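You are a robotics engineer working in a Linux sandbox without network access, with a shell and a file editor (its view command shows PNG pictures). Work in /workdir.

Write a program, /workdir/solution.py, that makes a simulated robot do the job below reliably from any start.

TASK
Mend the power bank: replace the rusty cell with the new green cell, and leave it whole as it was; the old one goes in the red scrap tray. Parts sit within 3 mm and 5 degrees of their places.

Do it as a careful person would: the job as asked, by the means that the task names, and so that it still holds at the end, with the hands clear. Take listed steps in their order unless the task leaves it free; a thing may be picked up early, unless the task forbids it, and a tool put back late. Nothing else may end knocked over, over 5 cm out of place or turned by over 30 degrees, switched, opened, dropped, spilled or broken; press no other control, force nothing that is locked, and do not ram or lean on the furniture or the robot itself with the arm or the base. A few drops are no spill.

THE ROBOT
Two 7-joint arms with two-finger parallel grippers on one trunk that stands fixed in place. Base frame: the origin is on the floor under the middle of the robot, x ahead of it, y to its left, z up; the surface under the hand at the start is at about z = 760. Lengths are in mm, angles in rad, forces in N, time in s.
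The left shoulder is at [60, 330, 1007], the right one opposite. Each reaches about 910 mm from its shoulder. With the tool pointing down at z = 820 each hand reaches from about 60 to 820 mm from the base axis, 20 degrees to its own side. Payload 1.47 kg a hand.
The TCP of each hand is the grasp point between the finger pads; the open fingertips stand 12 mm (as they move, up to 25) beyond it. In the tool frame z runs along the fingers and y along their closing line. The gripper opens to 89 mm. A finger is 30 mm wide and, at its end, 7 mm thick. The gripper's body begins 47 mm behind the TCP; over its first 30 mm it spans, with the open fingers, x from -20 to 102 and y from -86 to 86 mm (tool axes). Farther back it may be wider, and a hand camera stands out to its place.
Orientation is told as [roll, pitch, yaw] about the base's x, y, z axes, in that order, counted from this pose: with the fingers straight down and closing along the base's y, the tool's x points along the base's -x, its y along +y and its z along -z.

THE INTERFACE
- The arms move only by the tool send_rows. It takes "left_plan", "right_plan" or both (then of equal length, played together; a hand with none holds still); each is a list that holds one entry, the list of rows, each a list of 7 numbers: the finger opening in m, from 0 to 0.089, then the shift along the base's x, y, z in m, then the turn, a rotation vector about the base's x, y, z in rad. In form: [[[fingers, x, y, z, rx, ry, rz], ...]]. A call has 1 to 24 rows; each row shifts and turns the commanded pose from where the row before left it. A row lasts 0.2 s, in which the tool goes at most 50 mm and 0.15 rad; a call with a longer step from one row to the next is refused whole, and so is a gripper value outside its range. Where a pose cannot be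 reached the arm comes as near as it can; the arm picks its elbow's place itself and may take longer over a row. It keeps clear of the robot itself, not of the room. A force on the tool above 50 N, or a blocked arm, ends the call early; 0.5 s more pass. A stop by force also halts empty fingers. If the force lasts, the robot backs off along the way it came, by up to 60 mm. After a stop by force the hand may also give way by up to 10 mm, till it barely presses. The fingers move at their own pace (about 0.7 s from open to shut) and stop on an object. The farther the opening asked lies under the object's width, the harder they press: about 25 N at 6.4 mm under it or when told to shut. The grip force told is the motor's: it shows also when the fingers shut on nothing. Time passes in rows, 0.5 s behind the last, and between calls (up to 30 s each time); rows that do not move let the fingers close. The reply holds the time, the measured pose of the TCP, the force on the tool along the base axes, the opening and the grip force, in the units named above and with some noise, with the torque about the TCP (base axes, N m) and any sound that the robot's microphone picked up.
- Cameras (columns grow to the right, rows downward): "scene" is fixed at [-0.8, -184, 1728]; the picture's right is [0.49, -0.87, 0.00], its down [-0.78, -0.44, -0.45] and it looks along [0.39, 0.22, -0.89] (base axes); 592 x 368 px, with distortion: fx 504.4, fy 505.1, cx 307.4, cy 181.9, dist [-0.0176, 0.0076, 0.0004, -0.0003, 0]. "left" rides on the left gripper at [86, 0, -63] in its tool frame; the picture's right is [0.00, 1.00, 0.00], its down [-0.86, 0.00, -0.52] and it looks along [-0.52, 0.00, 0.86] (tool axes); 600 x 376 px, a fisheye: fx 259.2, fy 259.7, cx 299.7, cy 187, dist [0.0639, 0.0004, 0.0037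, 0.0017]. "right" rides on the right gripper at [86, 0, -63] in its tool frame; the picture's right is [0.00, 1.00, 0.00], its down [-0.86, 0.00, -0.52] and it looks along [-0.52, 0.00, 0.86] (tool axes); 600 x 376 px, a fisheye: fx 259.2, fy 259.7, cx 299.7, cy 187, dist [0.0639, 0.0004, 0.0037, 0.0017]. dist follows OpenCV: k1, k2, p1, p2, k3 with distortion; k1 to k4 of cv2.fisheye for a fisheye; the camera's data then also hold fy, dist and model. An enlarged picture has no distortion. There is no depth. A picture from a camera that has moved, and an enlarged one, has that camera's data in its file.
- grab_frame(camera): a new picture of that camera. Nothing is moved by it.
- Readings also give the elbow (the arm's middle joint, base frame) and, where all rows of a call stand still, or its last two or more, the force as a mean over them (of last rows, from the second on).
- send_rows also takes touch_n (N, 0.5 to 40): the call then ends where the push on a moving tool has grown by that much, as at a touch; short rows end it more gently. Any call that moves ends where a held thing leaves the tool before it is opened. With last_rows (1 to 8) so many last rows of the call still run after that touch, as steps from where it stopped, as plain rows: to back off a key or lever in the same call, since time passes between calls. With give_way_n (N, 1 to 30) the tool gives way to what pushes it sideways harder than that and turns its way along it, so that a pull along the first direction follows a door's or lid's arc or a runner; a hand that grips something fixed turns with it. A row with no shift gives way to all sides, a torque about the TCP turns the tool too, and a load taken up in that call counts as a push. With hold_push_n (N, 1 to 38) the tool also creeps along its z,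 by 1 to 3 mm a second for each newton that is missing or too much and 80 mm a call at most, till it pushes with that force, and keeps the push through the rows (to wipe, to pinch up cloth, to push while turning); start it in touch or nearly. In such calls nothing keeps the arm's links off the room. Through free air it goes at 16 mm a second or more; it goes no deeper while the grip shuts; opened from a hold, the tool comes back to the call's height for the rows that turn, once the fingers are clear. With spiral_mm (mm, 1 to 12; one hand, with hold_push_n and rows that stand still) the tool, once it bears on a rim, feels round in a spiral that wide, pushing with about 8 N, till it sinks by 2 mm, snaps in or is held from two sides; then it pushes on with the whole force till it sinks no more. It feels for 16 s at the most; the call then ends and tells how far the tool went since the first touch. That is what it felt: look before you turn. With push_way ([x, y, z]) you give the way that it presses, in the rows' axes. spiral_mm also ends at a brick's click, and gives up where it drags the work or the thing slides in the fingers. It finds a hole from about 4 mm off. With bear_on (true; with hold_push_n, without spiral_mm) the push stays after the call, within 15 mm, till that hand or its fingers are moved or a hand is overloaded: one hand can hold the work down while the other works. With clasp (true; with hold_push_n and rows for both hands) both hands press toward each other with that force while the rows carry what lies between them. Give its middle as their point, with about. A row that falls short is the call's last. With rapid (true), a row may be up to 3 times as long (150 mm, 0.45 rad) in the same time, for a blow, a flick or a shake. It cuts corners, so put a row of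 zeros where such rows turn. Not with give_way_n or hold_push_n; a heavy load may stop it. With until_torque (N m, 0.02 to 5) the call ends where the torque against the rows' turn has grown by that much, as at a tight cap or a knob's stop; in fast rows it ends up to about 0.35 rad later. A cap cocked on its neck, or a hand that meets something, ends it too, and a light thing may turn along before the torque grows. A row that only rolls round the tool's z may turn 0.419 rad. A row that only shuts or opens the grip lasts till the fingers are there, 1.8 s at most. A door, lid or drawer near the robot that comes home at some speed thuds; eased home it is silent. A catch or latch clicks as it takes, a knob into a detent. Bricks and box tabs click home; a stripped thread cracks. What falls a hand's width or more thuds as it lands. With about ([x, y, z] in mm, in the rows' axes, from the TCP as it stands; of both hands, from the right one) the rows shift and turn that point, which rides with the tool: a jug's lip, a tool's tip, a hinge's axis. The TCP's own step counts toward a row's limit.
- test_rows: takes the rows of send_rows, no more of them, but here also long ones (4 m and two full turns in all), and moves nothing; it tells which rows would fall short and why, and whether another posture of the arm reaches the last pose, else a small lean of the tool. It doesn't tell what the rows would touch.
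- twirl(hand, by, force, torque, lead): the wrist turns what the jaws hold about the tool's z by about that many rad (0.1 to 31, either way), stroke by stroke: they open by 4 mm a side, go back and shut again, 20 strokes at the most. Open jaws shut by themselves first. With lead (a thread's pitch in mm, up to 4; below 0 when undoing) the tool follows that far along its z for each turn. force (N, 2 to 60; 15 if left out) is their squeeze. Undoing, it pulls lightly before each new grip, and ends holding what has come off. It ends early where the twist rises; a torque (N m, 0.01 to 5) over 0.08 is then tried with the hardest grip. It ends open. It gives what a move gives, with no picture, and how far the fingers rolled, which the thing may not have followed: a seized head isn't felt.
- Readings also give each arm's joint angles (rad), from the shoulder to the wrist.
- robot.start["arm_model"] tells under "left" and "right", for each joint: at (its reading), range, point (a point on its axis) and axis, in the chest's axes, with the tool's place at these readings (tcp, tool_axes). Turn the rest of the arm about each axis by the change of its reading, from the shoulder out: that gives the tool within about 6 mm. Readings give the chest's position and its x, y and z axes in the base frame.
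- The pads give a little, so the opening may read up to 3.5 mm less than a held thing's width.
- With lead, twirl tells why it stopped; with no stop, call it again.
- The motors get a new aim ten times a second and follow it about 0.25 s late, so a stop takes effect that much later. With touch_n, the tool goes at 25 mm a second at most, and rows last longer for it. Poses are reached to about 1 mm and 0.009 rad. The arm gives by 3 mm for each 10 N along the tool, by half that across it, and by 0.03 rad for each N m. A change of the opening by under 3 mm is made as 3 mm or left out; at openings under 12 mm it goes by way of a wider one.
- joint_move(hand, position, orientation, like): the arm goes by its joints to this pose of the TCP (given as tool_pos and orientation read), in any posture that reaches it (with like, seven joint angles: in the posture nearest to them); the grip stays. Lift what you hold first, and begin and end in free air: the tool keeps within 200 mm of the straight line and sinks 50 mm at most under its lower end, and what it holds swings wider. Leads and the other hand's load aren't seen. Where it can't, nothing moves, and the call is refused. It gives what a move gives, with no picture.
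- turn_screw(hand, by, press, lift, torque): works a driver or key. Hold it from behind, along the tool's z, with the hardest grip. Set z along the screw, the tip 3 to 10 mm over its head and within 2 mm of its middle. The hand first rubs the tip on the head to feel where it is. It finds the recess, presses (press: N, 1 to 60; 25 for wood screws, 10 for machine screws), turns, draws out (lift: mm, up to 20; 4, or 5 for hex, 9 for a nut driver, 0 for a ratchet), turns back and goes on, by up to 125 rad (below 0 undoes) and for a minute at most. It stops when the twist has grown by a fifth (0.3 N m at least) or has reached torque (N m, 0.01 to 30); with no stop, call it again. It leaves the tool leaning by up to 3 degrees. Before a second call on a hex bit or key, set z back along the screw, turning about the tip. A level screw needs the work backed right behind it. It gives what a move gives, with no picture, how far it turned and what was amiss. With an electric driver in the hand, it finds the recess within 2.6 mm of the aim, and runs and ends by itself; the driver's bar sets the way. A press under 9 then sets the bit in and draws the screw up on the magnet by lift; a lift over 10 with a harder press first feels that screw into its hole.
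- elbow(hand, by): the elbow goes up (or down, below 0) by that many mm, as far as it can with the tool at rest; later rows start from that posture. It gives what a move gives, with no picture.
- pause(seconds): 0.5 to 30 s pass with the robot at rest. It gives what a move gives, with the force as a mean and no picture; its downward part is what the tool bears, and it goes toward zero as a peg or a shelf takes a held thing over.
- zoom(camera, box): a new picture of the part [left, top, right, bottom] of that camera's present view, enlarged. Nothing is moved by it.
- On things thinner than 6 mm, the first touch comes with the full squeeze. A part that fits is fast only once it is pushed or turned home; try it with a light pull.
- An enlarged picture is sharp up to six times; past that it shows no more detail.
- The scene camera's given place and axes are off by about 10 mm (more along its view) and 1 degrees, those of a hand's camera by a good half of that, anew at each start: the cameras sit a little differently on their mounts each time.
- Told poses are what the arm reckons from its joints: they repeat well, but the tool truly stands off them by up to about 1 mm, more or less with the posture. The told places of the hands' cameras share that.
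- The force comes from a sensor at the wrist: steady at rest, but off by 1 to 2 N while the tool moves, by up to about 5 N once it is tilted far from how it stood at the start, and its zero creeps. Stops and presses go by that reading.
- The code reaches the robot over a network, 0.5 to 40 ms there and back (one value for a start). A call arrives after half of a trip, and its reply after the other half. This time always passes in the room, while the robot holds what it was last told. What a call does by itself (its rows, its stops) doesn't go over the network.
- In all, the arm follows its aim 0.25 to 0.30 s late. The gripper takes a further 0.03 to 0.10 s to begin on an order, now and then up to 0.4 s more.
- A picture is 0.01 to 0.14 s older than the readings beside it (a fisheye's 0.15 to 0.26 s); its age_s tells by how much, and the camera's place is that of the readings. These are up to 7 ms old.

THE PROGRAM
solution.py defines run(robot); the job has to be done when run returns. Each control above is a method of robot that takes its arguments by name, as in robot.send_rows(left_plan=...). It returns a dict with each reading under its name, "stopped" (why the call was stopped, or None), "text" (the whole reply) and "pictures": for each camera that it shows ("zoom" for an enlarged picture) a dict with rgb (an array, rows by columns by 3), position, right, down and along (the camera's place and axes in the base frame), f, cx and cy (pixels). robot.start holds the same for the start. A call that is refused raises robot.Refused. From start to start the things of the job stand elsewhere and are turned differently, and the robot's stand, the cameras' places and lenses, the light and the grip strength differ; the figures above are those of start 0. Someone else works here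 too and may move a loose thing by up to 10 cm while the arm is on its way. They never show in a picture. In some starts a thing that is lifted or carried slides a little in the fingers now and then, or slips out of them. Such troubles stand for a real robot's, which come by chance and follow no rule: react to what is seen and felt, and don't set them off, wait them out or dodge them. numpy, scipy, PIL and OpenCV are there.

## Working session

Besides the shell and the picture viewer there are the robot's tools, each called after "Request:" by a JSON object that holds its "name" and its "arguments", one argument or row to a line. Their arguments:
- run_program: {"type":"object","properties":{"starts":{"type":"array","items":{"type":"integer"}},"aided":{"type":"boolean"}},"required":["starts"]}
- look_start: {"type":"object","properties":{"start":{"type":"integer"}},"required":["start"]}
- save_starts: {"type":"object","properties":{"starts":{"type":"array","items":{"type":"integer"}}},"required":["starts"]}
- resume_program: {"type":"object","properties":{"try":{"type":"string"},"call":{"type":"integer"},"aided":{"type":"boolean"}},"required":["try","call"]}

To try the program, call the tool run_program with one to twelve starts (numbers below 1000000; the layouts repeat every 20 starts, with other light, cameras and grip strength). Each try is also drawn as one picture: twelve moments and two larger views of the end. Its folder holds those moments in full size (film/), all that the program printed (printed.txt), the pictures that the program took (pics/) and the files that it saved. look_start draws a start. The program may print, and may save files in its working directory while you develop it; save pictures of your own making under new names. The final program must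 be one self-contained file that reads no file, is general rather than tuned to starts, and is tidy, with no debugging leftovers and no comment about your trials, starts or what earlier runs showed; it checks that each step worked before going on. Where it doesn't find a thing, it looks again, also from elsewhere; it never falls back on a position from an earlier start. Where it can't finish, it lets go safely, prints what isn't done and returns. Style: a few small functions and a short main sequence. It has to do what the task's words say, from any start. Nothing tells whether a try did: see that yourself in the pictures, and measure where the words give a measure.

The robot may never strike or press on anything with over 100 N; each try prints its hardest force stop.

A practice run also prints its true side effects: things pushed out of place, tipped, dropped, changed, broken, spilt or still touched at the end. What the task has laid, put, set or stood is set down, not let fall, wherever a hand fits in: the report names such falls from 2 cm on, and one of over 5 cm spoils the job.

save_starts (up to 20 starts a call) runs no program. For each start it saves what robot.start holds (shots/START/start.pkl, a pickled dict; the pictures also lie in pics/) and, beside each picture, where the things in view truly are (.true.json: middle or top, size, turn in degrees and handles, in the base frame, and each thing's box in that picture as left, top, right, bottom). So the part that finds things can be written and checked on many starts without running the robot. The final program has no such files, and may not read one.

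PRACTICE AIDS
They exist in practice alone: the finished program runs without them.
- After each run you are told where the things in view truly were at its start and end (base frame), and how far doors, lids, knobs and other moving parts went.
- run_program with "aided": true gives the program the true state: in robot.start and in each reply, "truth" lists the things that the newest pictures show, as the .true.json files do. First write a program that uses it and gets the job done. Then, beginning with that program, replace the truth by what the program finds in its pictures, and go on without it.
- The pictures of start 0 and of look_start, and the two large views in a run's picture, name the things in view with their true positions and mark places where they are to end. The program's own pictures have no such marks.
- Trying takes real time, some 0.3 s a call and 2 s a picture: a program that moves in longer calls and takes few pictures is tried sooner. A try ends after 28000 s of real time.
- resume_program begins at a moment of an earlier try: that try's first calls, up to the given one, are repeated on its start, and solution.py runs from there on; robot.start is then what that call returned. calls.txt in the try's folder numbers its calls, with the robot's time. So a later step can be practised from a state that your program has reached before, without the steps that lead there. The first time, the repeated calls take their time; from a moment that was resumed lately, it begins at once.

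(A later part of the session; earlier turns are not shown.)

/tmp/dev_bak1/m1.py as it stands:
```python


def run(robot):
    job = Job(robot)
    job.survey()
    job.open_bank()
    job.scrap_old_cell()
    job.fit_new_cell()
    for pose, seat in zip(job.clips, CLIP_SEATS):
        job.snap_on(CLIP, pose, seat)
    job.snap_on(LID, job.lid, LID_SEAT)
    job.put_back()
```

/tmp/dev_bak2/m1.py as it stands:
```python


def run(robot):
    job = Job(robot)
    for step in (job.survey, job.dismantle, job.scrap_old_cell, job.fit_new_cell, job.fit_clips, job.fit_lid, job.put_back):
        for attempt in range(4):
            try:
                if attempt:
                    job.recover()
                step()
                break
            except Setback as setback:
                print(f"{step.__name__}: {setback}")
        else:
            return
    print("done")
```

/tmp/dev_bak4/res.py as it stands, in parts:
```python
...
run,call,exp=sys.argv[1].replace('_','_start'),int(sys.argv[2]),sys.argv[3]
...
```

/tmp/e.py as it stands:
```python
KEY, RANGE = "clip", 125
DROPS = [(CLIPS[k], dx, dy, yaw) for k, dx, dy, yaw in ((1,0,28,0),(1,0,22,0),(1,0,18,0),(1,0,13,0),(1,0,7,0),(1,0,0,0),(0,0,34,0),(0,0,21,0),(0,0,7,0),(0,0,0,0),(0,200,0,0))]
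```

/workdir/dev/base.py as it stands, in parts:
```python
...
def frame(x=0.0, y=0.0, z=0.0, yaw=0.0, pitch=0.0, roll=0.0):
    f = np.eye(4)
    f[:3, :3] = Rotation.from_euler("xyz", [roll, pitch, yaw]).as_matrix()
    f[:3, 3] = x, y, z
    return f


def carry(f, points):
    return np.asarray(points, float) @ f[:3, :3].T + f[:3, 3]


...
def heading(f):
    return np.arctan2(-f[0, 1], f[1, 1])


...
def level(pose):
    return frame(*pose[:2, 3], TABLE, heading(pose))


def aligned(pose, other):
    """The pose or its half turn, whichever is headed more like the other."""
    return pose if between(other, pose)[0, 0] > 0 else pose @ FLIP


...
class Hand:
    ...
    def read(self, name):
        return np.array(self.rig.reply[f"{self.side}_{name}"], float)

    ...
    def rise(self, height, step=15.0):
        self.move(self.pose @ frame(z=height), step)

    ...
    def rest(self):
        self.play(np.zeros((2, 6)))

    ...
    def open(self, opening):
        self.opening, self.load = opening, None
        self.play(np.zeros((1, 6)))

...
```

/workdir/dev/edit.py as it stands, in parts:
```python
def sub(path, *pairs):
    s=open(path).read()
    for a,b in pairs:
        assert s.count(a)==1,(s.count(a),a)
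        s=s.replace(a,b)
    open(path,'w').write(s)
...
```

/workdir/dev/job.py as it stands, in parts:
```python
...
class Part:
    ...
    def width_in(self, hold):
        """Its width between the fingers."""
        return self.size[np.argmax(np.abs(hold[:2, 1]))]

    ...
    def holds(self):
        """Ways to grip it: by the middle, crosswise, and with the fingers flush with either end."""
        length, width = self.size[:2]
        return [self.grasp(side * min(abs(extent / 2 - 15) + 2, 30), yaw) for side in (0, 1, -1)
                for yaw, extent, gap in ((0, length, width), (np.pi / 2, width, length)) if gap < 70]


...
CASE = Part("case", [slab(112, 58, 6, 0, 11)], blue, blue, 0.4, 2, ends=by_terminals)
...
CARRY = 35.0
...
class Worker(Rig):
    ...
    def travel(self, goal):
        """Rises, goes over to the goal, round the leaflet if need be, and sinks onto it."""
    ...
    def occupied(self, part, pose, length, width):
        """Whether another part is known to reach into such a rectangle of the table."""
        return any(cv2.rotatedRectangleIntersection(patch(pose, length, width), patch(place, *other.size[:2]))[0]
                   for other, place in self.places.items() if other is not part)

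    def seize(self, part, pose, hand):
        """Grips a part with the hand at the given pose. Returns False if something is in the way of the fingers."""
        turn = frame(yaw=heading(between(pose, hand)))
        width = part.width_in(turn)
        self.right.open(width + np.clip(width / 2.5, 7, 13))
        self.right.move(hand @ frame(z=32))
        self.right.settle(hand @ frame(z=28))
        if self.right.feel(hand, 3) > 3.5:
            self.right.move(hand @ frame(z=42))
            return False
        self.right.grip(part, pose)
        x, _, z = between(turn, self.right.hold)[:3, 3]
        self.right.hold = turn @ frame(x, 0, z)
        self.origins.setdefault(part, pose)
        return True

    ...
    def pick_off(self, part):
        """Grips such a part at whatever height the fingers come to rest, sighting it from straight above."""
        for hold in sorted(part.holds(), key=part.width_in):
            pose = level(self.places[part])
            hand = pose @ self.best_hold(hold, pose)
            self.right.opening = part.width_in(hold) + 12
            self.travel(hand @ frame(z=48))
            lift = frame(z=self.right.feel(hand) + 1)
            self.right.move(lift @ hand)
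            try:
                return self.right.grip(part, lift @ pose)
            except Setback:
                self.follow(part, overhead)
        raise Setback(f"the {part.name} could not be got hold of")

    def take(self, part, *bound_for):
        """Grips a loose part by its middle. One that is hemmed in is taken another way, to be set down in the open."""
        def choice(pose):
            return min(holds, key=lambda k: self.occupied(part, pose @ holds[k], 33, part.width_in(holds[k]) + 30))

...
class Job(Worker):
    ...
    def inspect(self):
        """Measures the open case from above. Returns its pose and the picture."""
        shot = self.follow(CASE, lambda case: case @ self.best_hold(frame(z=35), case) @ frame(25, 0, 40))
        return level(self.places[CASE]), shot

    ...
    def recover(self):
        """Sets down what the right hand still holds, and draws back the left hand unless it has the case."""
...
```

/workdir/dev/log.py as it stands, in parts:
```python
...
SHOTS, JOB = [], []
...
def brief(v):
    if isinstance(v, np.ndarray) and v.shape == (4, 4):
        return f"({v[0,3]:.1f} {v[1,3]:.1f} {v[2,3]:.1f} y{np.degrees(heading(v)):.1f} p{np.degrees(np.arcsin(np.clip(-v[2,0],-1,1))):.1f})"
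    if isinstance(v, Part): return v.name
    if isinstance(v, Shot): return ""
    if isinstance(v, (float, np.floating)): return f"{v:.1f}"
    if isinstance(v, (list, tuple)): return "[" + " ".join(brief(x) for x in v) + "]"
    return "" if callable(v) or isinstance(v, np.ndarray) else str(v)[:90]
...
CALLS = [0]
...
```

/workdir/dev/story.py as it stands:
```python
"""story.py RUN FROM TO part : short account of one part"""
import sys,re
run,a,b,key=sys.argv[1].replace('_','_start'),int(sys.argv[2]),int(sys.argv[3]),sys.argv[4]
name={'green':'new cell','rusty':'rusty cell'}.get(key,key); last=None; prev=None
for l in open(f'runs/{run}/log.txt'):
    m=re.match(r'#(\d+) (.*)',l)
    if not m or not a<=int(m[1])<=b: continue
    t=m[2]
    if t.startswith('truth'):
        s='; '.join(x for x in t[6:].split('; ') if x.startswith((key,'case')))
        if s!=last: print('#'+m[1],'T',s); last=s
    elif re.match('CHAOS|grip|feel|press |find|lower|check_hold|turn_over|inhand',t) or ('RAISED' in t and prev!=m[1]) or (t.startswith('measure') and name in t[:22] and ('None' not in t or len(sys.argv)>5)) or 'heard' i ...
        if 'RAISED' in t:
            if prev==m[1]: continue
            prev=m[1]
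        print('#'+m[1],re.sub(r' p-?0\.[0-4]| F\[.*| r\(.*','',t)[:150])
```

```bash
cd /workdir && sed -n 350,700p dev/job.py; cat dev/m1.py
```

```text
        """Looks at the load and takes over the hold that the camera sees, unless it has slid too far."""
        part = self.right.load
        free, slack = (PITCHED, 10) if part is BANK else ((0, 2, 4), 11) if part is LID else (ALONG, 1.8)
        shot = self.view(corners(part, self.places[part]))
        seen = measure(shot, part, self.places[part], free)
        if seen is None or not near(seen, self.places[part], slack, 0.3):
            raise Setback(f"the {part.name} has slid in the fingers")
        self.right.hold, self.places[part] = between(seen, self.right.pose), seen
        return shot

    def lower(self, pose, floor=TABLE):
        """Lowers the load until it touches. Returns how far above the floor that was."""
        bottom = carry(pose, self.right.load.outlines[0] * [1, 0, 0])[:, 2].min()
        self.travel(frame(z=floor + 12 - bottom) @ pose @ self.right.hold)
        return self.right.feel(frame(z=floor - 12 - bottom) @ pose @ self.right.hold) - 12

    def put(self, *places):
        """Sets the load down at the first of the places that is free."""
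        part = self.right.load
        for place in places:
            if self.lower(place) < 5.5:
                break
        self.right.release()
        self.places[part] = level(self.places[part])


# The job

class Job(Worker):
    def __init__(self, robot):
        super().__init__(robot)
        self.stance, self.aside, self.askew = None, set(), False

    def park(self):
        part, turn = self.right.load, frame(yaw=heading(self.right.hold))
        spots = [aligned(self.bench @ frame(x, y) @ turn, self.places[part]) for x, y in ((0, 0), *PARKING)]
        free = [spot for spot in spots[1:] if not self.occupied(part, spot, *part.size[:2] + 45)]
        self.put(*(spots[:1] + free if part in (BANK, CASE) else free)[:2])

    def turn_over(self):
        """Rolls a clip top up by quarter turns, each from a steep grip with a corner of the fingers."""
        part, pose = self.right.load, self.bench @ frame(-360, -95)
        self.put(aligned(pose, self.places[part]))
        for _ in range(3):
            steep, back = [pose @ frame(z=0.8, pitch=lean) @ frame(-15, 0, fingertips(49)) for lean in (1.1, -0.3)]
            self.travel(steep @ frame(z=32))
            if not self.seize(part, pose, steep):
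                return
            self.travel(frame(z=20) @ back)
            self.right.feel(back)
            self.right.release()
            self.places[part] = pose = pose @ frame(-4)
            self.travel(pose @ part.grasp() @ frame(z=42))
            shot = self.view(corners(part, pose))
            seen = measure(shot, part, pose)
            if seen is not None and top_is_up(shot, seen):
                return

    def survey(self):
        self.left.move(frame(320, self.left.pose[1, 3] + 60, 1100))
        self.left.swing(LEFT_REST)
        self.travel(frame(330, -200, 1100, -0.3))
        self.travel(LOOKOUTS[0])
        picture, hand = self.view().picture, self.right.pose
        tray = self.find(TRAY)
        self.leaflet = Leaflet(Shot(picture, hand @ self.mount), tray)
        self.calibrate(level(self.find(BANK)))
        self.leaflet = Leaflet(Shot(picture, hand @ self.mount), tray)
        self.travel(LOOKOUTS[0])
        cell = self.find(NEW_CELL)
        x, y = self.leaflet.foot - 70, self.leaflet.edge - 240
        self.bench = frame(x, min(y, cell[1, 3] - 120) if cell[0, 3] < x + 150 else y, TABLE, np.pi / 2)

    def clamp(self):
        """Holds the load up, end on to the left hand, which then grips the case below the seam."""
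        part, turn = self.right.load, frame(yaw=heading(self.right.hold))
        tilted = frame(z=42) @ self.bench @ frame(pitch=-0.45)
        self.stance = self.bench @ turn @ (frame() if part is BANK else between(self.places[CASE], self.stance))
        self.travel(tilted @ turn @ self.right.hold)
        self.left.opening = 76
        self.left.swing(frame(y=280, z=220) @ self.bench)
        self.left.move(tilted @ VICE @ frame(z=100))
        if part is BANK:
            self.check_hold()
            self.travel(tilted @ turn @ self.right.hold)
        case = self.places[part] @ turn
        self.left.move(case @ VICE @ frame(z=70))
        if self.left.feel(case @ VICE, 4) > 6:
            raise Setback("the left hand could not get round the case")
        self.left.grip(CASE, case)

    def withdraw_left(self):
        if not near(self.left.pose, LEFT_REST, 50):
            self.left.open(76)
            if self.left.pose[2, 3] < TABLE + 70:
                self.left.rise(100, 20)
            self.left.move(frame(y=280, z=220) @ self.bench)
            self.left.swing(LEFT_REST)

    def draw_off(self, slant=0.0):
        """Pulls the lid or a clip off the clamped case and sets it down."""
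        start, self.heard = self.right.pose, ""
        for height in (20, 29, 38):
            self.right.move(start @ frame(slant * height / 20, 0, height), 1)
            if "pop" in self.heard or self.right.read("force")[2] > -3:
                break
        else:
            self.right.move(start, 3)
            self.right.release()
            raise Setback("a snap fit does not come off")
        if self.right.load is BANK:
            self.right.load, self.right.hold = LID, between(LID.seat, self.right.hold)
        if self.right.load is LID:
            self.places.pop(BANK, None)
            self.right.rise(12)
        part = self.right.load
        self.park()
        self.aside.add(part)

    def take_case(self, case):
        """Grips the open case by the end that it is headed away from."""
        if not self.seize(CASE, case, case @ CASE.grasp(-30)):
            raise Setback("something is in the way round the case")

    def look_at_case(self):
        """The open case's pose and a picture of it, whether it lies on the table or is clamped."""
        if not self.left.load:
            return self.inspect()
        case = self.places[CASE]
        self.travel(case @ frame(25, 0, 115))
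        shot = self.view(corners(BANK, case @ frame(z=-5), 12))
        seen = measure(shot, CASE, case, PITCHED)
        if seen is not None and not near(aligned(seen, case), case, 4, 0.1):
            case = aligned(seen, case)
            self.left.hold = between(case, self.left.pose)
        return case, shot

    def dismantle(self):
        self.fast = []
        if BANK in self.places and "pop" not in self.heard:
            self.unclamp(self.places.get(CASE))
            self.take(BANK)
            self.clamp()
            self.draw_off()
        self.places.pop(BANK, None)
        for _ in range(8):
            case, shot = self.look_at_case()
            found = [(part, pose) for part in (LID, *CLIPS[::-1]) if part not in self.aside
                     for pose in lying_on(shot, case, part)]
            if not found:
                return self.unclamp(case)
            part, pose = found[0]
            along = between(case, pose)[0, 3]
            if not self.left.load:
                self.travel(case @ FLIP @ CASE.grasp(-30) @ frame(z=50))
                self.take_case(case @ FLIP)
                self.clamp()
                self.right.release()
            elif part in CLIPS and -39 < along < -33:
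                self.unclamp(case)      # too far from the left hand's grip to be pulled: turn the case round
            else:
                hand = aligned(pose, case @ frame(yaw=0.7)) @ part.grasp() @ frame(z=-2 * (part in CLIPS))
                if self.seize(part, aligned(pose, self.stance), hand):
                    self.draw_off(0.35 * (along - VICE[0, 3]) * (part in CLIPS))    # straight away from the left grip
        raise Setback("the case is not clear yet")

    def unclamp(self, case):
        """Takes the case from the left hand, if it is there, and sets it down."""
        if self.left.load:
            self.take_case(case)
            self.left.open(76)
            self.left.rise(100, 20)
            self.park()
            self.withdraw_left()

    def inspect(self):
        """Measures the open case from above. Returns its pose and the picture."""
        shot = self.follow(CASE, lambda case: case @ self.best_hold(frame(z=35), case) @ frame(25, 0, 40))
        return level(self.places[CASE]), shot

    def reach_in(self, hand):
        """Sinks between the posts until the fingers touch the rim, feeling along the case for the gap."""
        goal = frame(z=TABLE + RIM + fingertips(18) - 1.5 - hand[2, 3]) @ hand
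        self.travel(goal @ frame(z=32))
        for shift in (0, 0.7, -0.7, 1.4, -1.4, 2.1, -2.1):
            self.right.settle(goal @ frame(shift, 0, 23))
            if self.right.feel(goal @ frame(shift)) < 5:
                return
            self.right.move(goal @ frame(shift, 0, 23))
        raise Setback("the fingers do not go in between the posts")

    def over_tray(self, tray):
        """Where a cell is laid in the tray, leaning with the hand if the tray is far."""
        reach, bearing = self.right.from_shoulder(tray)
        lean = frame(*tray[:3, 3], bearing, -np.clip((reach - 640) / 300, 0, 0.4))
        return lean @ frame(yaw=heading(aligned(tray, frame(yaw=-np.pi / 2))) - bearing) @ frame(12)

    def look_in_tray(self):
        """Whether the rusty cell lies in the tray."""
        shot = self.follow(TRAY, lambda tray: frame(z=CARRY) @ self.over_tray(tray) @ OLD_CELL.grasp())
        floor = plan_view(shot, self.places[TRAY] @ frame(z=14), np.arange(-58, 58), np.arange(-36, 36))[0]
        return np.sum(rusty(floor) > 0.25) > 200

    def scrap_old_cell(self):
        self.right.opening = 22
        case, shot = self.inspect()
        seats = [case @ seat for seat in CELL_SEATS if contents(shot, case, seat) is OLD_CELL]
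        if seats:
            cell = aligned(seats[0], frame(yaw=-np.pi / 2))
            self.reach_in(cell)
            self.right.grip(OLD_CELL, cell)
            self.right.rise(24, 6)
        elif self.look_in_tray():
            return
        else:
            self.find(OLD_CELL)
            self.take(OLD_CELL)
        self.right.hold = frame(yaw=heading(self.right.hold)) @ self.right.hold
        self.look_in_tray()
        self.lower(self.over_tray(self.places[TRAY]), TABLE + 4)
        self.right.release(8)
        if not self.look_in_tray():
            raise Setback("the rusty cell is not in the tray")

    def bring(self, part, seat):
        """Fetches a part and carries it round the case and in over its end, where a fall would do the least harm."""
        def go(along, aside):
            hand = frame(z=TABLE + CARRY - seat[2, 3]) @ case @ frame(along, aside) @ between(case, seat) @ self.right.hold
            if not along or self.clearance(hand) > 20:
                self.travel(hand)

        case = aligned(level(self.places[CASE]), self.bench)
        self.take(part, seat)
        ends = np.array([-1, 1]) * (66 + part.size[0] / 2) - between(case, seat)[0, 3]
        go(np.clip(between(case, self.places[part])[0, 3] - between(case, seat)[0, 3], *ends), -90)
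        go(0, -90)
        seen = measure(self.view(corners(CASE, case)), CASE, case, RAISED)
        if seen is None or not near(level(aligned(seen, case)), case, 3.5, 0.06):
            raise Setback("the case has been moved")
        shot = self.check_hold()
        if part in CLIPS and not top_is_up(shot, aligned(self.places[part], self.right.pose)):
            self.turn_over()
            raise Setback(f"the {part.name} did not lie top up")
        for along, aside in ((ends[1], -90), (ends[1], 0), (0, 0)):
            go(along, aside)

    def fit_new_cell(self):
        for _ in range(3):
            case, shot = self.inspect()
            empty = [case @ seat for seat in CELL_SEATS if contents(shot, case, seat) is not NEW_CELL]
            if not empty:
                return
            self.bring(NEW_CELL, empty[0])
            self.reach_in(empty[0] @ self.right.hold)
            self.right.open(22)
            self.right.rise(30, 8)
        raise Setback("a seat is still empty")

    def offer(self, case):
        """Lays a clip or the lid on its seat, feeling round for the place where it sinks in."""
        part = self.right.load
        middle, force = (-0.4, 3) if part is LID else (0.4, 13)
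        for x, y in ((0, 0), (1.2, 0), (-1.2, 0), (0, 1.2), (0, -1.2)):
            seat = aligned(case @ frame(middle + x, y) @ part.seat, self.stance)
            if self.right.feel(seat @ frame(z=9) @ self.right.hold) < 2:
                self.right.settle(seat @ frame(z=9) @ self.right.hold)
                self.right.press(seat @ frame(z=-7) @ self.right.hold, force)
            if between(seat, self.places[part])[2, 3] > 3.4:
                self.check_hold()
            if between(seat, self.places[part])[2, 3] <= 3.4:
                return self.right.release()
            self.right.rise(12)
        raise Setback(f"the {part.name} does not find its seat")

    def press_home(self, part):
        """Presses on a part with shut fingers, slanting inward by as much as the arm gives outward."""
        top = level(aligned(self.places[part], self.right.pose)) @ frame(z=part.seat[2, 3] + part.outlines[0][0, 2])
        self.right.open(0)
        for force in (32, 40):
            self.right.settle(frame(2, 0, fingertips(0) + 6) @ top)
            self.right.press(frame(-10, 0, fingertips(0) - 24) @ top, force)
            self.right.rise(12, 6)
            if "snap" in self.heard:
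                return self.right.rise(24)
        raise Setback(f"the {part.name} did not snap home")

    def snap_on(self, part):
        """Fits a clip or the lid, the way round that it was."""
        if part in self.places and self.occupied(part, self.places[part], *part.size[:2]):
            self.take(part)
            self.park()
        case, self.heard = self.inspect()[0], ""
        self.bring(part, aligned(case @ part.seat, self.stance))
        self.offer(case)
        self.press_home(part)
        self.fast.append(part)

    def fit_clips(self):
        if self.askew:
            self.dismantle()
            self.askew = False
        for clip in CLIPS:
            if clip not in self.fast:
                self.snap_on(clip)
        case, shot = self.inspect()
        for clip in CLIPS:
            seen = measure(shot, clip, case @ clip.seat, RAISED)
            if seen is None or not near(level(seen), level(case @ clip.seat), 8, 0.075):
                self.aside, self.askew = {LID}, True
                raise Setback(f"the {clip.name} sits askew")

    def fit_lid(self):
        self.snap_on(LID)
        self.places = {BANK: aligned(level(self.places[CASE]), self.stance), TRAY: self.places[TRAY]}

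    def put_back(self):
        home = self.origins[BANK]
        self.take(BANK, home)
        self.put(home)
        self.follow(BANK, lambda bank: bank @ self.right.hold @ frame(z=42))
        if not near(self.places[BANK], home, 20, 0.2):
            raise Setback("the power bank is not back in its place")

    def recover(self):
        """Sets down what the right hand still holds, and draws back the left hand unless it has the case."""
        if not self.left.load and self.bench is not None:
            self.withdraw_left()
        if self.right.load:
            self.park()
            return
        if self.right.read("grip_force") > 5:
            self.right.open(self.right.read("opening") + 6)
        self.right.rise(30)

    def let_go(self):
        self.recover()
        self.unclamp(self.places.get(CASE))
        self.right.rise(60)


def achieve(job, step):
    """Tries a step until it has worked, tidying up after each setback."""
    for attempt in range(8):
        try:
            if attempt:
                job.recover()
            step()
            return True
        except Setback as setback:
            print(f"{step.__name__}: {setback}")
    return False


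def run(robot):
    job = Job(robot)
    steps = [job.survey, job.dismantle, job.scrap_old_cell, job.fit_new_cell, job.fit_clips, job.fit_lid, job.put_back]
    while steps and achieve(job, steps[0]):
        steps.pop(0)
    achieve(job, job.let_go)
    print("Not done: " + ", ".join(step.__name__ for step in steps) if steps else "The power bank is mended.")
```

```bash
cd /workdir && cat dev/log.py dev/x7.py dev/res.py dev/chaos.py dev/mk.sh dev/mkchaos.sh; cat /tmp/e.py; python dev/story.py 043_18 20 120 clip | cut -c1-220
```

```text
import pickle, traceback
np.set_printoptions(precision=1, suppress=True, linewidth=200)
SHOTS, JOB = [], []
_init = Job.__init__
def init(self, robot): _init(self, robot); JOB.append(self)
Job.__init__ = init
def brief(v):
    if isinstance(v, np.ndarray) and v.shape == (4, 4):
        return f"({v[0,3]:.1f} {v[1,3]:.1f} {v[2,3]:.1f} y{np.degrees(heading(v)):.1f} p{np.degrees(np.arcsin(np.clip(-v[2,0],-1,1))):.1f})"
    if isinstance(v, Part): return v.name
    if isinstance(v, Shot): return ""
    if isinstance(v, (float, np.floating)): return f"{v:.1f}"
    if isinstance(v, (list, tuple)): return "[" + " ".join(brief(x) for x in v) + "]"
    return "" if callable(v) or isinstance(v, np.ndarray) else str(v)[:90]
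LOG = open("log.txt", "w")
CALLS = [0]
def say(*a): print(f"#{CALLS[0]}", *a, file=LOG, flush=True)
def traced(cls, name, after=lambda s: ""):
    f = getattr(cls, name)
    def g(self, *a, **k):
        try:
            r = f(self, *a, **k)
        except Exception as e:
            say(name, brief(a), "RAISED", str(e)[:150]); raise
        say(name, brief(a), "->", brief(r), after(self))
        return r
    g.__name__ = name
    setattr(cls, name, g)
def state(h): return f"{h.side[0]}{brief(h.pose)} F{h.read('force')} op{h.read('opening')}/{h.read('grip_force')}"
class Spy:
    def __init__(s, robot): s.r = robot; s.start = robot.start; s.Refused = robot.Refused
    def __getattr__(s, n):
        def f(**k):
            r = getattr(s.r, n)(**k); CALLS[0] += 1
            if r.get("truth") and r.get("pictures"):
                say("truth", "; ".join(f"{t['name'].replace('power bank ','').replace(' cell','').replace('cell ','')} {t['centre']} {t['yaw']:.0f}/{t.get('tilt')}".replace(".0", "").replace(",", "") for t in r["truth"]
                    if "centre" in t and any(w in t["name"] for w in ("bank", "green", "rusty", "clip"))))
            if r.get("truth") and JOB and JOB[0].right.load and r.get("pictures"):
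                h = JOB[0].right; key = {"power bank": "lid", "new cell": "green", "case": "case"}.get(h.load.name, h.load.name.replace("middle ", "").replace("end ", ""))
                ts = [t for t in r["truth"] if key in t["name"] and "centre" in t]
                if ts:
                    t = min(ts, key=lambda t: np.linalg.norm(t["centre"] - h.pose[:3, 3]))
                    say("inhand", h.load.name, carry(np.linalg.inv(h.pose), t["centre"]), "yaw", round((t["yaw"] - np.degrees(heading(h.pose)) + 90) % 180 - 90), "tilt", t.get("tilt"), "hold", brief(h.hold))
            extra = [l for l in r["text"].split("\n") if l and not l.startswith(("left_", "right_", "chest", "time", "left joints allow", "right joints allow", "picture")) and "as much as was asked" not in l]
            if extra and n not in ("zoom", "grab_frame"): say("reply", r["time"], str(extra)[:200], r["right_tool_pos"])
            return r
        return f
for n in ("find", "take", "lower", "look_in_tray", "recover", "clamp", "draw_off", "snap_on", "bring",
          "dismantle", "scrap_old_cell", "fit_new_cell", "fit_clips", "put_back"): traced(Job, n)
traced(Job, "check_hold", lambda s: brief(s.right.hold))
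traced(Job, "seize", lambda s: brief(s.right.hold) + f" clear {s.clearance(s.right.pose):.0f}")
traced(Job, "calibrate", lambda s: brief(s.places[BANK]))
_move = Hand.move
def move(self, goal, step=30.0, *a, **k):
    r = _move(self, goal, step, *a, **k)
    if step == 1 and not k: say("pull", state(self), state(self.rig.left), self.rig.left.read("moment"))
    return r
Hand.move = move
STATES = {}
_achieve = achieve
def achieve(job, step):
    r = _achieve(job, step)
    STATES[step.__name__] = dict(call=CALLS[0], places={p.name: v.tolist() for p, v in job.places.items()}, origins={p.name: v.tolist() for p, v in job.origins.items()},
        mount=job.mount.tolist(), leaflet=(job.leaflet.foot, job.leaflet.edge) if job.leaflet else None, bench=np.asarray(job.bench).tolist(), stance=np.asarray(job.stance).tolist(), fast=[p.name for p in job.fast],
        lens={k: (v if isinstance(v, str) else np.asarray(v).tolist()) for k, v in job.lens.items() if k != "rgb"})
    pickle.dump(STATES, open("states.pkl", "wb"))
    return r
traced(Job, "pick_off")
traced(Job, "offer"); traced(Job, "turn_over")
traced(Job, "press_home", lambda s: s.heard)
traced(Job, "survey", lambda s: brief([s.leaflet.foot, s.leaflet.edge, s.bench]))
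traced(Job, "travel", lambda s: f"clear {s.clearance(s.right.pose):.0f} j7 {s.right.read('joint angles')[6]} elbow {s.right.read('elbow')[2]}")
for n in ("feel", "press", "grip"): traced(Hand, n, state)
_measure, _fit, SCORES = measure, fit, []
def fit(*a):
    r = _fit(*a); SCORES.append(r[0]); return r
def measure(shot, part, pose, free=FLAT, loose=False):
    SCORES.clear(); r = _measure(shot, part, pose, free, loose)
    say("measure", brief((part, pose)), len(free), "->", brief(r), " ".join(f"{s:.2f}" for s in SCORES)); return r
_contents = contents
def contents(shot, case, seat):
    rgb = plan_view(shot, case @ seat @ frame(z=17), np.arange(-24, 17, 2), [-4, -2, 0, 2, 4])[0]
    r = _contents(shot, case, seat); say("contents", brief(r), f"{np.median(green(rgb)):.2f} {np.median(red(rgb)):.2f}"); return r
_view = Job.view
def view(self, points=None):
    r = _view(self, points); SHOTS.append((CALLS[0], {k: v for k, v in r[0].items() if k != "rgb"}, r[1], self.right.pose)); return r
Job.view = view
_run = run
def run(robot):
    try:
        _run(Spy(robot))
    except Exception:
        say(traceback.format_exc()); print(traceback.format_exc()[-200:])
    pickle.dump(SHOTS, open("shots.pkl", "wb"))
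def truth(job, key):
    job.right.rest(); r = job.call("grab_frame", camera="right"); SHOTS.append((CALLS[0], {}, None, None))
    c = job.places[CASE]
    return [(carry(np.linalg.inv(c), t["centre"]).round().astype(int).tolist(), round((t["yaw"] - np.degrees(heading(c))) % 180), t.get("tilt")) for t in r["truth"] if key in t["name"] and "centre" in t and np.linalg.norm(t["centre"] - c[:3, 3]) < RANGE]
def experiment(job):
    for part, dx, dy, yaw in DROPS:
        def fetch():
            job.inspect(); job.take(part)
        n0 = CALLS[0]; fails = []
        for attempt in range(3):
            try:
                if attempt: job.recover()
                fetch(); break
            except Setback as s: fails.append(str(s).replace(part.name, "")[4:24])
        print("   got" if job.right.load else "   FAILED", n0, CALLS[0], fails)
        if not job.right.load: return
        case = job.places[CASE]
        at = frame(dx, dy, CARRY) @ aligned(level(case @ (part.seat if part.seat is not None else SEAT)), job.places[part]) @ frame(yaw=yaw)
        job.travel(at @ job.right.hold)
        job.right.open(job.right.width + 4); job.right.rest(); job.right.rest()
        job.places[part] = level(at); job.right.rise(50)
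        print("drop", dx, dy, yaw, truth(job, KEY), end="")
"""usage: res.py RUN STEP expfile : builds solution.py that restores the job's state after that step and runs experiment(job)"""
import sys,pickle
run,step,exp=sys.argv[1].replace('_','_start'),sys.argv[2],sys.argv[3]
S=pickle.load(open(f'runs/{run}/states.pkl','rb'))[step]; S['leaflet']=[float(v) for v in S['leaflet']]
src=''.join(open(f'dev/{f}.py').read() for f in ('base','vis','job','m1'))
src+=f'''
def run(robot):
    S = {S}
    robot.start = {{**robot.start, "pictures": {{"right": S["lens"]}}}}
    job = Job(robot); P = {{p.name: p for p in (BANK, CASE, LID, *CLIPS, NEW_CELL, OLD_CELL, TRAY)}}
    job.right.opening = float(job.right.read("opening")); job.left.opening = float(job.left.read("opening"))
    job.mount, job.bench, job.stance = [np.array(S[k]) for k in ("mount", "bench", "stance")]
    job.leaflet = Leaflet.__new__(Leaflet); job.leaflet.foot, job.leaflet.edge = S["leaflet"]
    job.places, job.origins = [{{P[n]: np.array(v) for n, v in S[k].items()}} for k in ("places", "origins")]
    job.fast = [P[n] for n in S["fast"]]
    experiment(job)
'''+open(exp).read()+open('dev/log.py').read()
open('solution.py','w').write(src); print('call',S['call'])


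# Practice only: lets go of carried things at random, to exercise the recovery.
class Chaos:
    def __init__(s, robot):
        s.r, s.start, s.Refused = robot, robot.start, robot.Refused
        s.rng = np.random.default_rng(int(robot.start["pictures"]["right"]["rgb"].sum()) + SEED); s.n = 0
    def __getattr__(s, n): return getattr(s.r, n)
    def send_rows(s, **k):
        job = JOB[0]; h = job.right; rows = np.array(k.get("right_plan", [[[0] * 7]])[0])
        if h.load and s.n < DROPS and len(k) == 1 and "right_plan" in k and np.abs(rows[:, 1:4]).sum() > 0.02 and np.abs(rows[:, 1:4]).max() > 0.002 and not job.left.load:
            i = int(s.rng.integers(len(rows))) + 1
            end = frame(*rows[:i, 1:4].sum(0) * 1000) @ job.places[h.load]
            close = CASE in job.places and h.load is not CASE and near(level(end), level(job.places[CASE]), 85)
            if end[2, 3] > TABLE + 20 and s.rng.random() < (NEAR if close else FAR):
                s.n += 1
                s.r.send_rows(right_plan=[rows[:i].tolist()]); CALLS[0] += 1
                say("CHAOS drops", h.load.name, brief(end))
                s.r.send_rows(right_plan=[[[(h.width + 4) / 1000, 0, 0, 0, 0, 0, 0]] * 3]); CALLS[0] += 1
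                return s.r.send_rows(right_plan=[[[h.opening / 1000, 0, 0, 0, 0, 0, 0]]])
        return s.r.send_rows(**k)
_run2 = run
def run(robot): _run2(Chaos(robot))
#!/bin/bash
cat "$@" > /workdir/solution.py
#!/bin/bash
cd /workdir; echo -e "\nSEED, DROPS, NEAR, FAR = $1, $2, $3, $4" > /tmp/cfg.py
cat dev/base.py dev/vis.py dev/job.py dev/m1.py dev/log.py /tmp/cfg.py dev/chaos.py > solution.py; python -c "import solution"; rm -f log.txt
KEY, RANGE = "clip", 125
DROPS = [(CLIPS[k], dx, dy, yaw) for k, dx, dy, yaw in ((1,0,28,0),(1,0,22,0),(1,0,18,0),(1,0,13,0),(1,0,7,0),(1,0,0,0),(0,0,34,0),(0,0,21,0),(0,0,7,0),(0,0,0,0),(0,200,0,0))]
#23 T case [495 -210 773] -89/0; clip [493 -146 763] -95/0
#33 measure [end clip (492.7 -145.7 760.0 y84.8)] 3 -> (492.8 -145.8 760.0 y84.8) 1.00 1.00 0.28 1.00 1.00 0.28
#33 measure [end clip (494.9 -146.6 780.0 y85.4)] 4 -> (492.7 -145.8 758.7 y85.1) 1.00 1.00 1.00 1.00
#35 measure [end clip (492.8 -145.8 760.0 y84.8)] 3 -> (492.6 -146.2 760.0 y84.9) 1.00 1.00 0.00 1.00 1.00 0.12
#35 find [end clip] -> (492.8 -145.8 760.0 y84.8) 
#38 measure [end clip (492.8 -145.8 760.0 y84.8)] 3 -> (492.6 -145.9 760.0 y84.9) 1.00 1.00 0.16 1.00 1.00 0.12
#42 feel [(492.6 -145.9 785.8 y174.9)] -> 19.5
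#45 grip [end clip (492.6 -145.9 780.5 y84.9)] RAISED the end clip is not between the fingers
#49 measure [end clip (492.6 -145.9 760.0 y84.9)] 3 -> (492.4 -146.0 760.0 y84.9) 1.00 1.00 0.17 1.00 1.00 0.14
#54 feel [(481.0 -145.0 785.8 y174.9)] -> 16.7
#57 grip [end clip (492.4 -146.0 777.7 y84.9)] RAISED the end clip is not between the fingers
#61 T case [496 -211 773] -89/0; clip [493 -146 763] -95/0
#61 measure [end clip (492.4 -146.0 760.0 y84.9)] 3 -> (492.7 -146.2 760.0 y85.0) 1.00 1.00 0.16 1.00 1.00 0.13
#65 feel [(504.1 -147.2 785.8 y175.0)] -> 19.9
#68 grip [end clip (492.7 -146.2 780.9 y85.0)] RAISED the end clip is not between the fingers
#72 measure [end clip (492.7 -146.2 760.0 y85.0)] 3 -> (492.6 -145.9 760.0 y85.0) 1.00 1.00 0.22 1.00 1.00 0.14
#76 feel [(492.6 -145.9 783.5 y85.0)] -> 7.5
#79 grip [end clip (492.6 -145.9 768.5 y85.0)] RAISED the end clip is not between the fingers
#83 T case [498 -220 773] -71/0; clip [493 -146 763] -95/0
#83 measure [end clip (492.6 -145.9 760.0 y85.0)] 3 -> (492.4 -146.1 760.0 y85.1) 1.00 1.00 0.19 1.00 1.00 0.14
#86 feel [(493.3 -135.1 783.5 y85.1)] -> 0.1
#88 grip [end clip (492.4 -146.1 761.1 y85.1)] -> None
#88 take [end clip] RAISED the end clip was hemmed in
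#93 feel [(587.4 -319.6 771.3 y90.9)] -> 12.9
#93 lower [(587.5 -331.0 760.0 y90.5)] -> 0.9 
#99 T case [498 -220 773] -71/0; clip [587 -330 763] -89/0
#103 find [case] -> (498.2 -220.6 760.0 y-70.8) 
#110 measure [end clip (587.3 -330.4 760.0 y90.3)] 3 -> (587.3 -330.3 760.0 y90.4) 1.00 0.99 0.53 1.00 0.99 0.17
#117 feel [(587.3 -330.3 783.5 y90.4) 3] -> -0.6
#118 grip [end clip (587.3 -330.3 760.0 y90.4)] -> None
#120 travel [(486.1 -164.6 818.4 y109.6)] RAISED the end clip slipped out of the fingers
```

```bash
cd /workdir && cat dev/edit.py && python - <<'E'
exec(open('dev/edit.py').read())
sub(J,("""        for hold in sorted(part.holds(), key=part.width_in):
            pose = level(self.places[part])
""","""        for hold in sorted(part.holds(), key=lambda hold: (self.hemmed(part, self.places[part], hold), part.width_in(hold))):
            pose = level(self.places[part])
"""),
("""    def seize(self, part, pose, hand):
""","""    def hemmed(self, part, pose, hold):
        return self.occupied(part, pose @ hold, 33, part.width_in(hold) + 30)

    def seize(self, part, pose, hand):
"""),
("self.occupied(part, pose @ holds[k], 33, part.width_in(holds[k]) + 30))","self.hemmed(part, pose, holds[k]))"))
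E
cat > dev/x7.py <<'E'
def truth(job, key):
    job.right.rest(); r = job.call("grab_frame", camera="right"); SHOTS.append((CALLS[0], {}, None, None))
    c = job.places[CASE]
    return [(carry(np.linalg.inv(c), t["centre"]).round().astype(int).tolist(), round((t["yaw"] - np.degrees(heading(c))) % 180), t.get("tilt")) for t in r["truth"] if key in t["name"] and "centre" in t and np.linalg.norm(t["centre"] - c[:3, 3]) < RANGE]
def experiment(job):
    for part, dx, dy, yaw in DROPS:
        def fetch():
            job.inspect(); job.take(part)
            case = job.places[CASE]
            at = frame(dx, dy, CARRY - 0) @ aligned(level(case @ (part.seat if part.seat is not None else SEAT)), job.places[part]) @ frame(yaw=yaw)
            job.travel(at @ job.right.hold)
            return at
        n0 = CALLS[0]; fails = []
        for attempt in range(4):
            try:
                if attempt: job.recover()
                at = fetch(); break
            except Setback as s: fails.append(str(s).replace(part.name, "")[4:24])
        print("   got" if job.right.load else "   FAILED", n0, CALLS[0], fails, brief(job.places[CASE]))
        if not job.right.load: return
        job.right.open(job.right.width + 4); job.right.rest(); job.right.rest()
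        job.places[part] = level(at); job.right.rise(50)
        print("drop", dx, dy, yaw, truth(job, KEY), end="")
E
cat /tmp/e.py dev/x7.py > /tmp/x.py; python dev/res.py 041_18 fit_new_cell /tmp/x.py
```

```text
def sub(path, *pairs):
    s=open(path).read()
    for a,b in pairs:
        assert s.count(a)==1,(s.count(a),a)
        s=s.replace(a,b)
    open(path,'w').write(s)
def span(path,a,b,new):
    s=open(path).read(); i=s.index(a); j=s.index(b,i) if b else len(s)
    open(path,'w').write(s[:i]+new+s[j:])
J,B,V='dev/job.py','dev/base.py','dev/vis.py'
call 193
```

Request:
{"name": "resume_program", "arguments": {
  "try": "041_start18",
  "call": 193,
  "aided": true
}}

```text
start 18: the program ran to its end; ended at 947 s after 590 calls; force stops 0; side effects: none; picture: runs/044_start18/film.png
truly, at the start (base frame, mm): power bank case middle [599.0, -92.0, 773.0], turned -89.0 degrees; green cell middle [497.0, 122.0, 769.0], turned 143.0 degrees; power bank lid middle [599.0, -92.0, 780.0], turned -89.0 degrees; red scrap tray top [487.0, 275.0, 764.0], turned -101.0 degrees; cell rest middle [481.0, 40.0, 766.0], turned -112.0 degrees; leaflet middle [654.0, 240.0, 893.0], turned -90.0 degrees; red scrap tray middle [487.0, 275.0, 772.0], turned -101.0 degrees; suction cup middle [800.0, -110.0, 781.0], turned 90.0 degrees
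truly, at the end (base frame, mm): power bank case middle [469.0, -84.0, 773.0], turned 13.0 degrees; green cell middle [459.0, -102.0, 772.0], turned 13.0 degrees; green cell middle [451.0, -74.0, 772.0], turned 13.0 degrees; cell clip middle [550.0, -62.0, 766.0], turned 126.0 degrees; cell clip middle [445.0, -83.0, 784.0], turned -145.0 degrees; power bank lid middle [492.0, -371.0, 770.0], turned -89.0 degrees; rusty cell middle [483.0, 257.0, 773.0], turned -101.0 degrees; red scrap tray top [487.0, 275.0, 764.0], turned -101.0 degrees; cell rest middle [481.0, 40.0, 766.0], turned -112.0 degrees; leaflet middle [654.0, 240.0, 893.0], turned -90.0 degrees; red scrap tray middle [487.0, 275.0, 772.0], turned -101.0 degrees
truly, parts that move: screwdriver swivel cap turns from 0 (shut) to 360 (open) degrees: -0 at the start, -0 to -0 on the way, -0 at the end
   got 0 17 [] (494.8 -210.7 760.0 y-90.5 p-0.0)
drop 0 28 0 [([-66, 0, 3], 178, 0)]   got 23 61 [' was hemmed in'] (494.9 -210.7 760.0 y-90.5 p-0.0)
drop 0 22 0 [([-77, -2, 3], 12, 180)]   got 67 110 [' was hemmed in'] (495.1 -210.7 760.0 y-90.6 p-0.0)
drop 0 18 0 [([-69, 1, 3], 177, 180)]   got 116 161 [' was hemmed in'] (494.9 -210.7 760.0 y-90.5 p-0.0)
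drop 0 13 0 [([-86, 4, 3], 164, 0)]   got 167 192 [] (494.8 -210.8 760.0 y-90.5 p-0.0)
drop 0 7 0 [([-70, 8, 3], 8, 180)]   got 198 240 [' was hemmed in'] (494.7 -210.7 760.0 y-90.5 p-0.0)
drop 0 0 0 [([-122, 12, 6], 27, 90)]   got 246 261 [] (495.0 -210.7 760.0 y-90.5 p-0.0)
drop 0 34 0 [([-122, 12, 6], 28, 90), ([-11, 1, 24], 8, 180)]   FAILED 267 590 [' was hemmed in', ' was hemmed in', 'ped in row 12 (right', ' could not be got ho'] (546.4 -236.7 760.0 y-22.1 p-0.0)
```

```bash
cd /workdir && python dev/story.py 044_18 246 480 clip | cut -c1-200
```

```text
#246 T case [495 -210 773] -89/0; clip [508 -89 766] 117/90
#254 T case [495 -210 773] -89/0; clip [508 -89 766] 117/90; clip [587 -411 763] -90/0
#254 measure [middle clip (587.7 -410.9 760.0 y90.1)] 3 -> (586.7 -411.1 760.0 y90.1) 1.00 0.99 0.52 1.00 0.99 0.17
#258 feel [(586.7 -411.1 783.5 y90.1) 3] -> -0.1
#259 grip [middle clip (586.7 -411.1 760.0 y90.1)] -> None
#267 T case [495 -210 773] -89/0; clip [508 -89 766] 117/90; clip [496 -200 784] 97/180
#277 measure [middle clip (493.5 -201.5 760.0 y95.4)] 3 -> (490.0 -202.1 760.0 y93.8) 0.69 0.88 0.29 0.81 0.80 0.33
#277 measure [middle clip (508.5 -86.5 760.0 y116.6)] 3 -> (508.3 -89.9 760.0 y117.2) 0.96 0.58 1.00 0.96 0.53 1.00
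#277 measure [middle clip (495.7 -199.8 780.0 y-82.9)] 4 -> (495.5 -199.9 779.7 y-83.2) 1.00 1.00 1.00 1.00
#279 measure [middle clip (495.5 -199.9 779.7 y-83.2)] 4 -> (495.4 -200.1 780.2 y-83.3) 1.00 1.00 1.00 1.00
#279 find [middle clip] -> (495.5 -199.9 779.7 y96.8) 
#282 measure [middle clip (495.5 -199.9 779.7 y96.8)] 4 -> (495.3 -200.0 780.4 y96.6) 1.00 1.00 1.00 1.00
#286 feel [(495.3 -200.0 785.8 y-173.4)] -> 25.9
#289 grip [middle clip (495.3 -200.0 786.9 y96.6)] RAISED the middle clip is not between the fingers
#293 T case [496 -210 773] -89/0; clip [508 -89 766] 117/90; clip [497 -199 784] 97/180
#293 measure [middle clip (495.3 -200.0 780.4 y96.6)] 4 -> (496.7 -199.6 780.3 y96.5) 1.00 1.00 1.00 1.00
#297 feel [(485.2 -201.0 785.8 y-173.5)] -> 25.8
#300 grip [middle clip (496.7 -199.6 786.8 y96.5)] RAISED the middle clip is not between the fingers
#304 T case [497 -210 773] -89/0; clip [508 -89 766] 117/90; clip [498 -199 784] 97/180
#304 measure [middle clip (496.7 -199.6 780.3 y96.5)] 4 -> (497.2 -199.9 780.3 y96.4) 1.00 1.00 1.00 1.00
#308 feel [(508.7 -198.6 785.8 y-173.6)] -> 25.8
#311 grip [middle clip (497.2 -199.9 786.8 y96.4)] RAISED the middle clip is not between the fingers
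#315 T case [500 -209 773] -90/0; clip [508 -89 766] 117/90; clip [501 -198 784] 96/180
#315 measure [middle clip (497.2 -199.9 780.3 y96.4)] 4 -> (500.3 -198.4 780.4 y96.5) 1.00 1.00 1.00 1.00
#319 feel [(500.3 -198.4 783.5 y96.5)] -> 7.1
#321 grip [middle clip (500.3 -198.4 768.1 y96.5)] -> None
#321 take [middle clip] RAISED the middle clip was hemmed in
#328 feel [(587.5 -330.7 773.1 y89.6 p0.5)] -> 20.0
#328 lower [(587.5 -331.0 760.0 y89.8)] -> 8.0 
#333 feel [(587.5 -410.7 773.1 y89.6 p0.5)] -> 20.1
#333 lower [(587.5 -411.0 760.0 y89.8)] -> 8.1 
#339 T case [589 -422 773] -91/0; clip [508 -89 766] 117/90; clip [588 -411 784] 91/180
#341 T clip [508 -89 766] 117/90
#344 T case [589 -422 773] -91/0; clip [508 -89 766] 117/90; clip [588 -411 784] 91/180
#352 find [case] -> (586.3 -423.2 760.0 y-95.5) 
#364 find [case] -> (589.4 -422.4 760.0 y-91.0) 
#372 measure [middle clip (587.6 -410.7 760.0 y89.6)] 3 -> (588.7 -410.4 760.0 y89.5) 0.71 0.72 0.00 0.89 0.89 0.19
#376 feel [(588.7 -410.4 785.8 y179.5)] -> 26.0
#379 grip [middle clip (588.7 -410.4 787.0 y89.5)] RAISED the middle clip is not between the fingers
#383 T case [590 -422 773] -91/0; clip [508 -89 766] 117/90; clip [589 -411 784] 91/180
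#383 measure [middle clip (588.7 -410.4 760.0 y89.5)] 3 -> (590.3 -410.9 760.0 y87.0) 0.83 0.82 0.50 0.46 0.45 0.20
#387 feel [(578.8 -410.3 785.8 y177.0)] -> 25.8
#390 grip [middle clip (590.3 -410.9 786.8 y87.0)] RAISED the middle clip is not between the fingers
#394 T case [591 -423 773] -91/0; clip [508 -89 766] 117/90; clip [590 -411 784] 91/180
#394 measure [middle clip (590.3 -410.9 760.0 y87.0)] 3 -> (591.2 -411.3 760.0 y91.9) 0.43 0.43 0.00 0.86 0.86 0.14
#398 feel [(602.7 -410.9 785.8 y-178.1)] -> 25.8
#401 grip [middle clip (591.2 -411.3 786.8 y91.9)] RAISED the middle clip is not between the fingers
#405 T case [592 -423 773] -92/0; clip [508 -89 766] 117/90; clip [591 -412 784] 91/180
#405 measure [middle clip (591.2 -411.3 760.0 y91.9)] 3 -> (591.9 -411.6 760.0 y94.4) 0.88 0.88 0.00 0.88 0.88 0.21
#409 feel [(591.9 -411.6 783.5 y94.4)] -> 6.7
#411 grip [middle clip (591.9 -411.6 767.7 y94.4)] -> None
#411 take [middle clip] RAISED the middle clip was hemmed in
#416 feel [(588.0 -331.6 773.5 y89.2)] -> 20.1
#416 lower [(587.5 -331.0 760.0 y89.6)] -> 8.1 
#421 feel [(588.0 -231.6 773.5 y89.2)] -> 19.8
#421 lower [(587.5 -231.0 760.0 y89.6)] -> 7.8 
#427 T case [589 -243 773] -92/0; clip [508 -89 766] 117/90; clip [588 -231 784] 90/180
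#431 find [case] -> (589.7 -244.6 760.0 y-90.1) 
#438 measure [middle clip (587.7 -230.8 760.0 y89.4)] 3 -> (588.0 -231.9 782.0 y88.9) 0.39 0.39 0.51 0.71 0.71 0.12 1.00 1.00 1.00 1.00
#442 feel [(588.0 -231.9 785.8 y178.9)] -> 25.7
#445 grip [middle clip (588.0 -231.9 786.7 y88.9)] RAISED the middle clip is not between the fingers
#449 T case [590 -243 773] -92/0; clip [508 -89 766] 117/90; clip [589 -231 784] 90/180
#449 measure [middle clip (588.0 -231.9 782.0 y88.9)] 4 -> (589.2 -231.8 782.0 y88.7) 1.00 1.00 1.00 1.00
#453 feel [(577.7 -231.6 785.8 y178.7)] -> 26.0
#456 grip [middle clip (589.2 -231.8 787.0 y88.7)] RAISED the middle clip is not between the fingers
#460 T case [592 -243 773] -92/0; clip [508 -89 766] 117/90; clip [590 -231 784] 89/180
#460 measure [middle clip (589.2 -231.8 782.0 y88.7)] 4 -> (590.4 -231.2 782.1 y88.4) 1.00 1.00 1.00 1.00
#464 feel [(601.9 -231.6 785.8 y178.4)] -> 26.0
#467 grip [middle clip (590.4 -231.2 787.0 y88.4)] RAISED the middle clip is not between the fingers
#471 T case [592 -242 773] -92/0; clip [508 -89 766] 117/90; clip [591 -232 784] 91/180
#471 measure [middle clip (590.4 -231.2 782.1 y88.4)] 4 -> (591.9 -232.1 782.1 y88.8) 0.86 0.84 0.81 0.83
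#475 feel [(591.9 -232.1 783.5 y88.8)] -> 0.5
#478 grip [middle clip (591.9 -232.1 761.5 y88.8)] RAISED the middle clip is not between the fingers
#480 travel [(521.9 -232.1 860.0 y180.0)] RAISED stopped in row 12 (right hand): the held thing left the tool; the commanded pose is now the measured one
```

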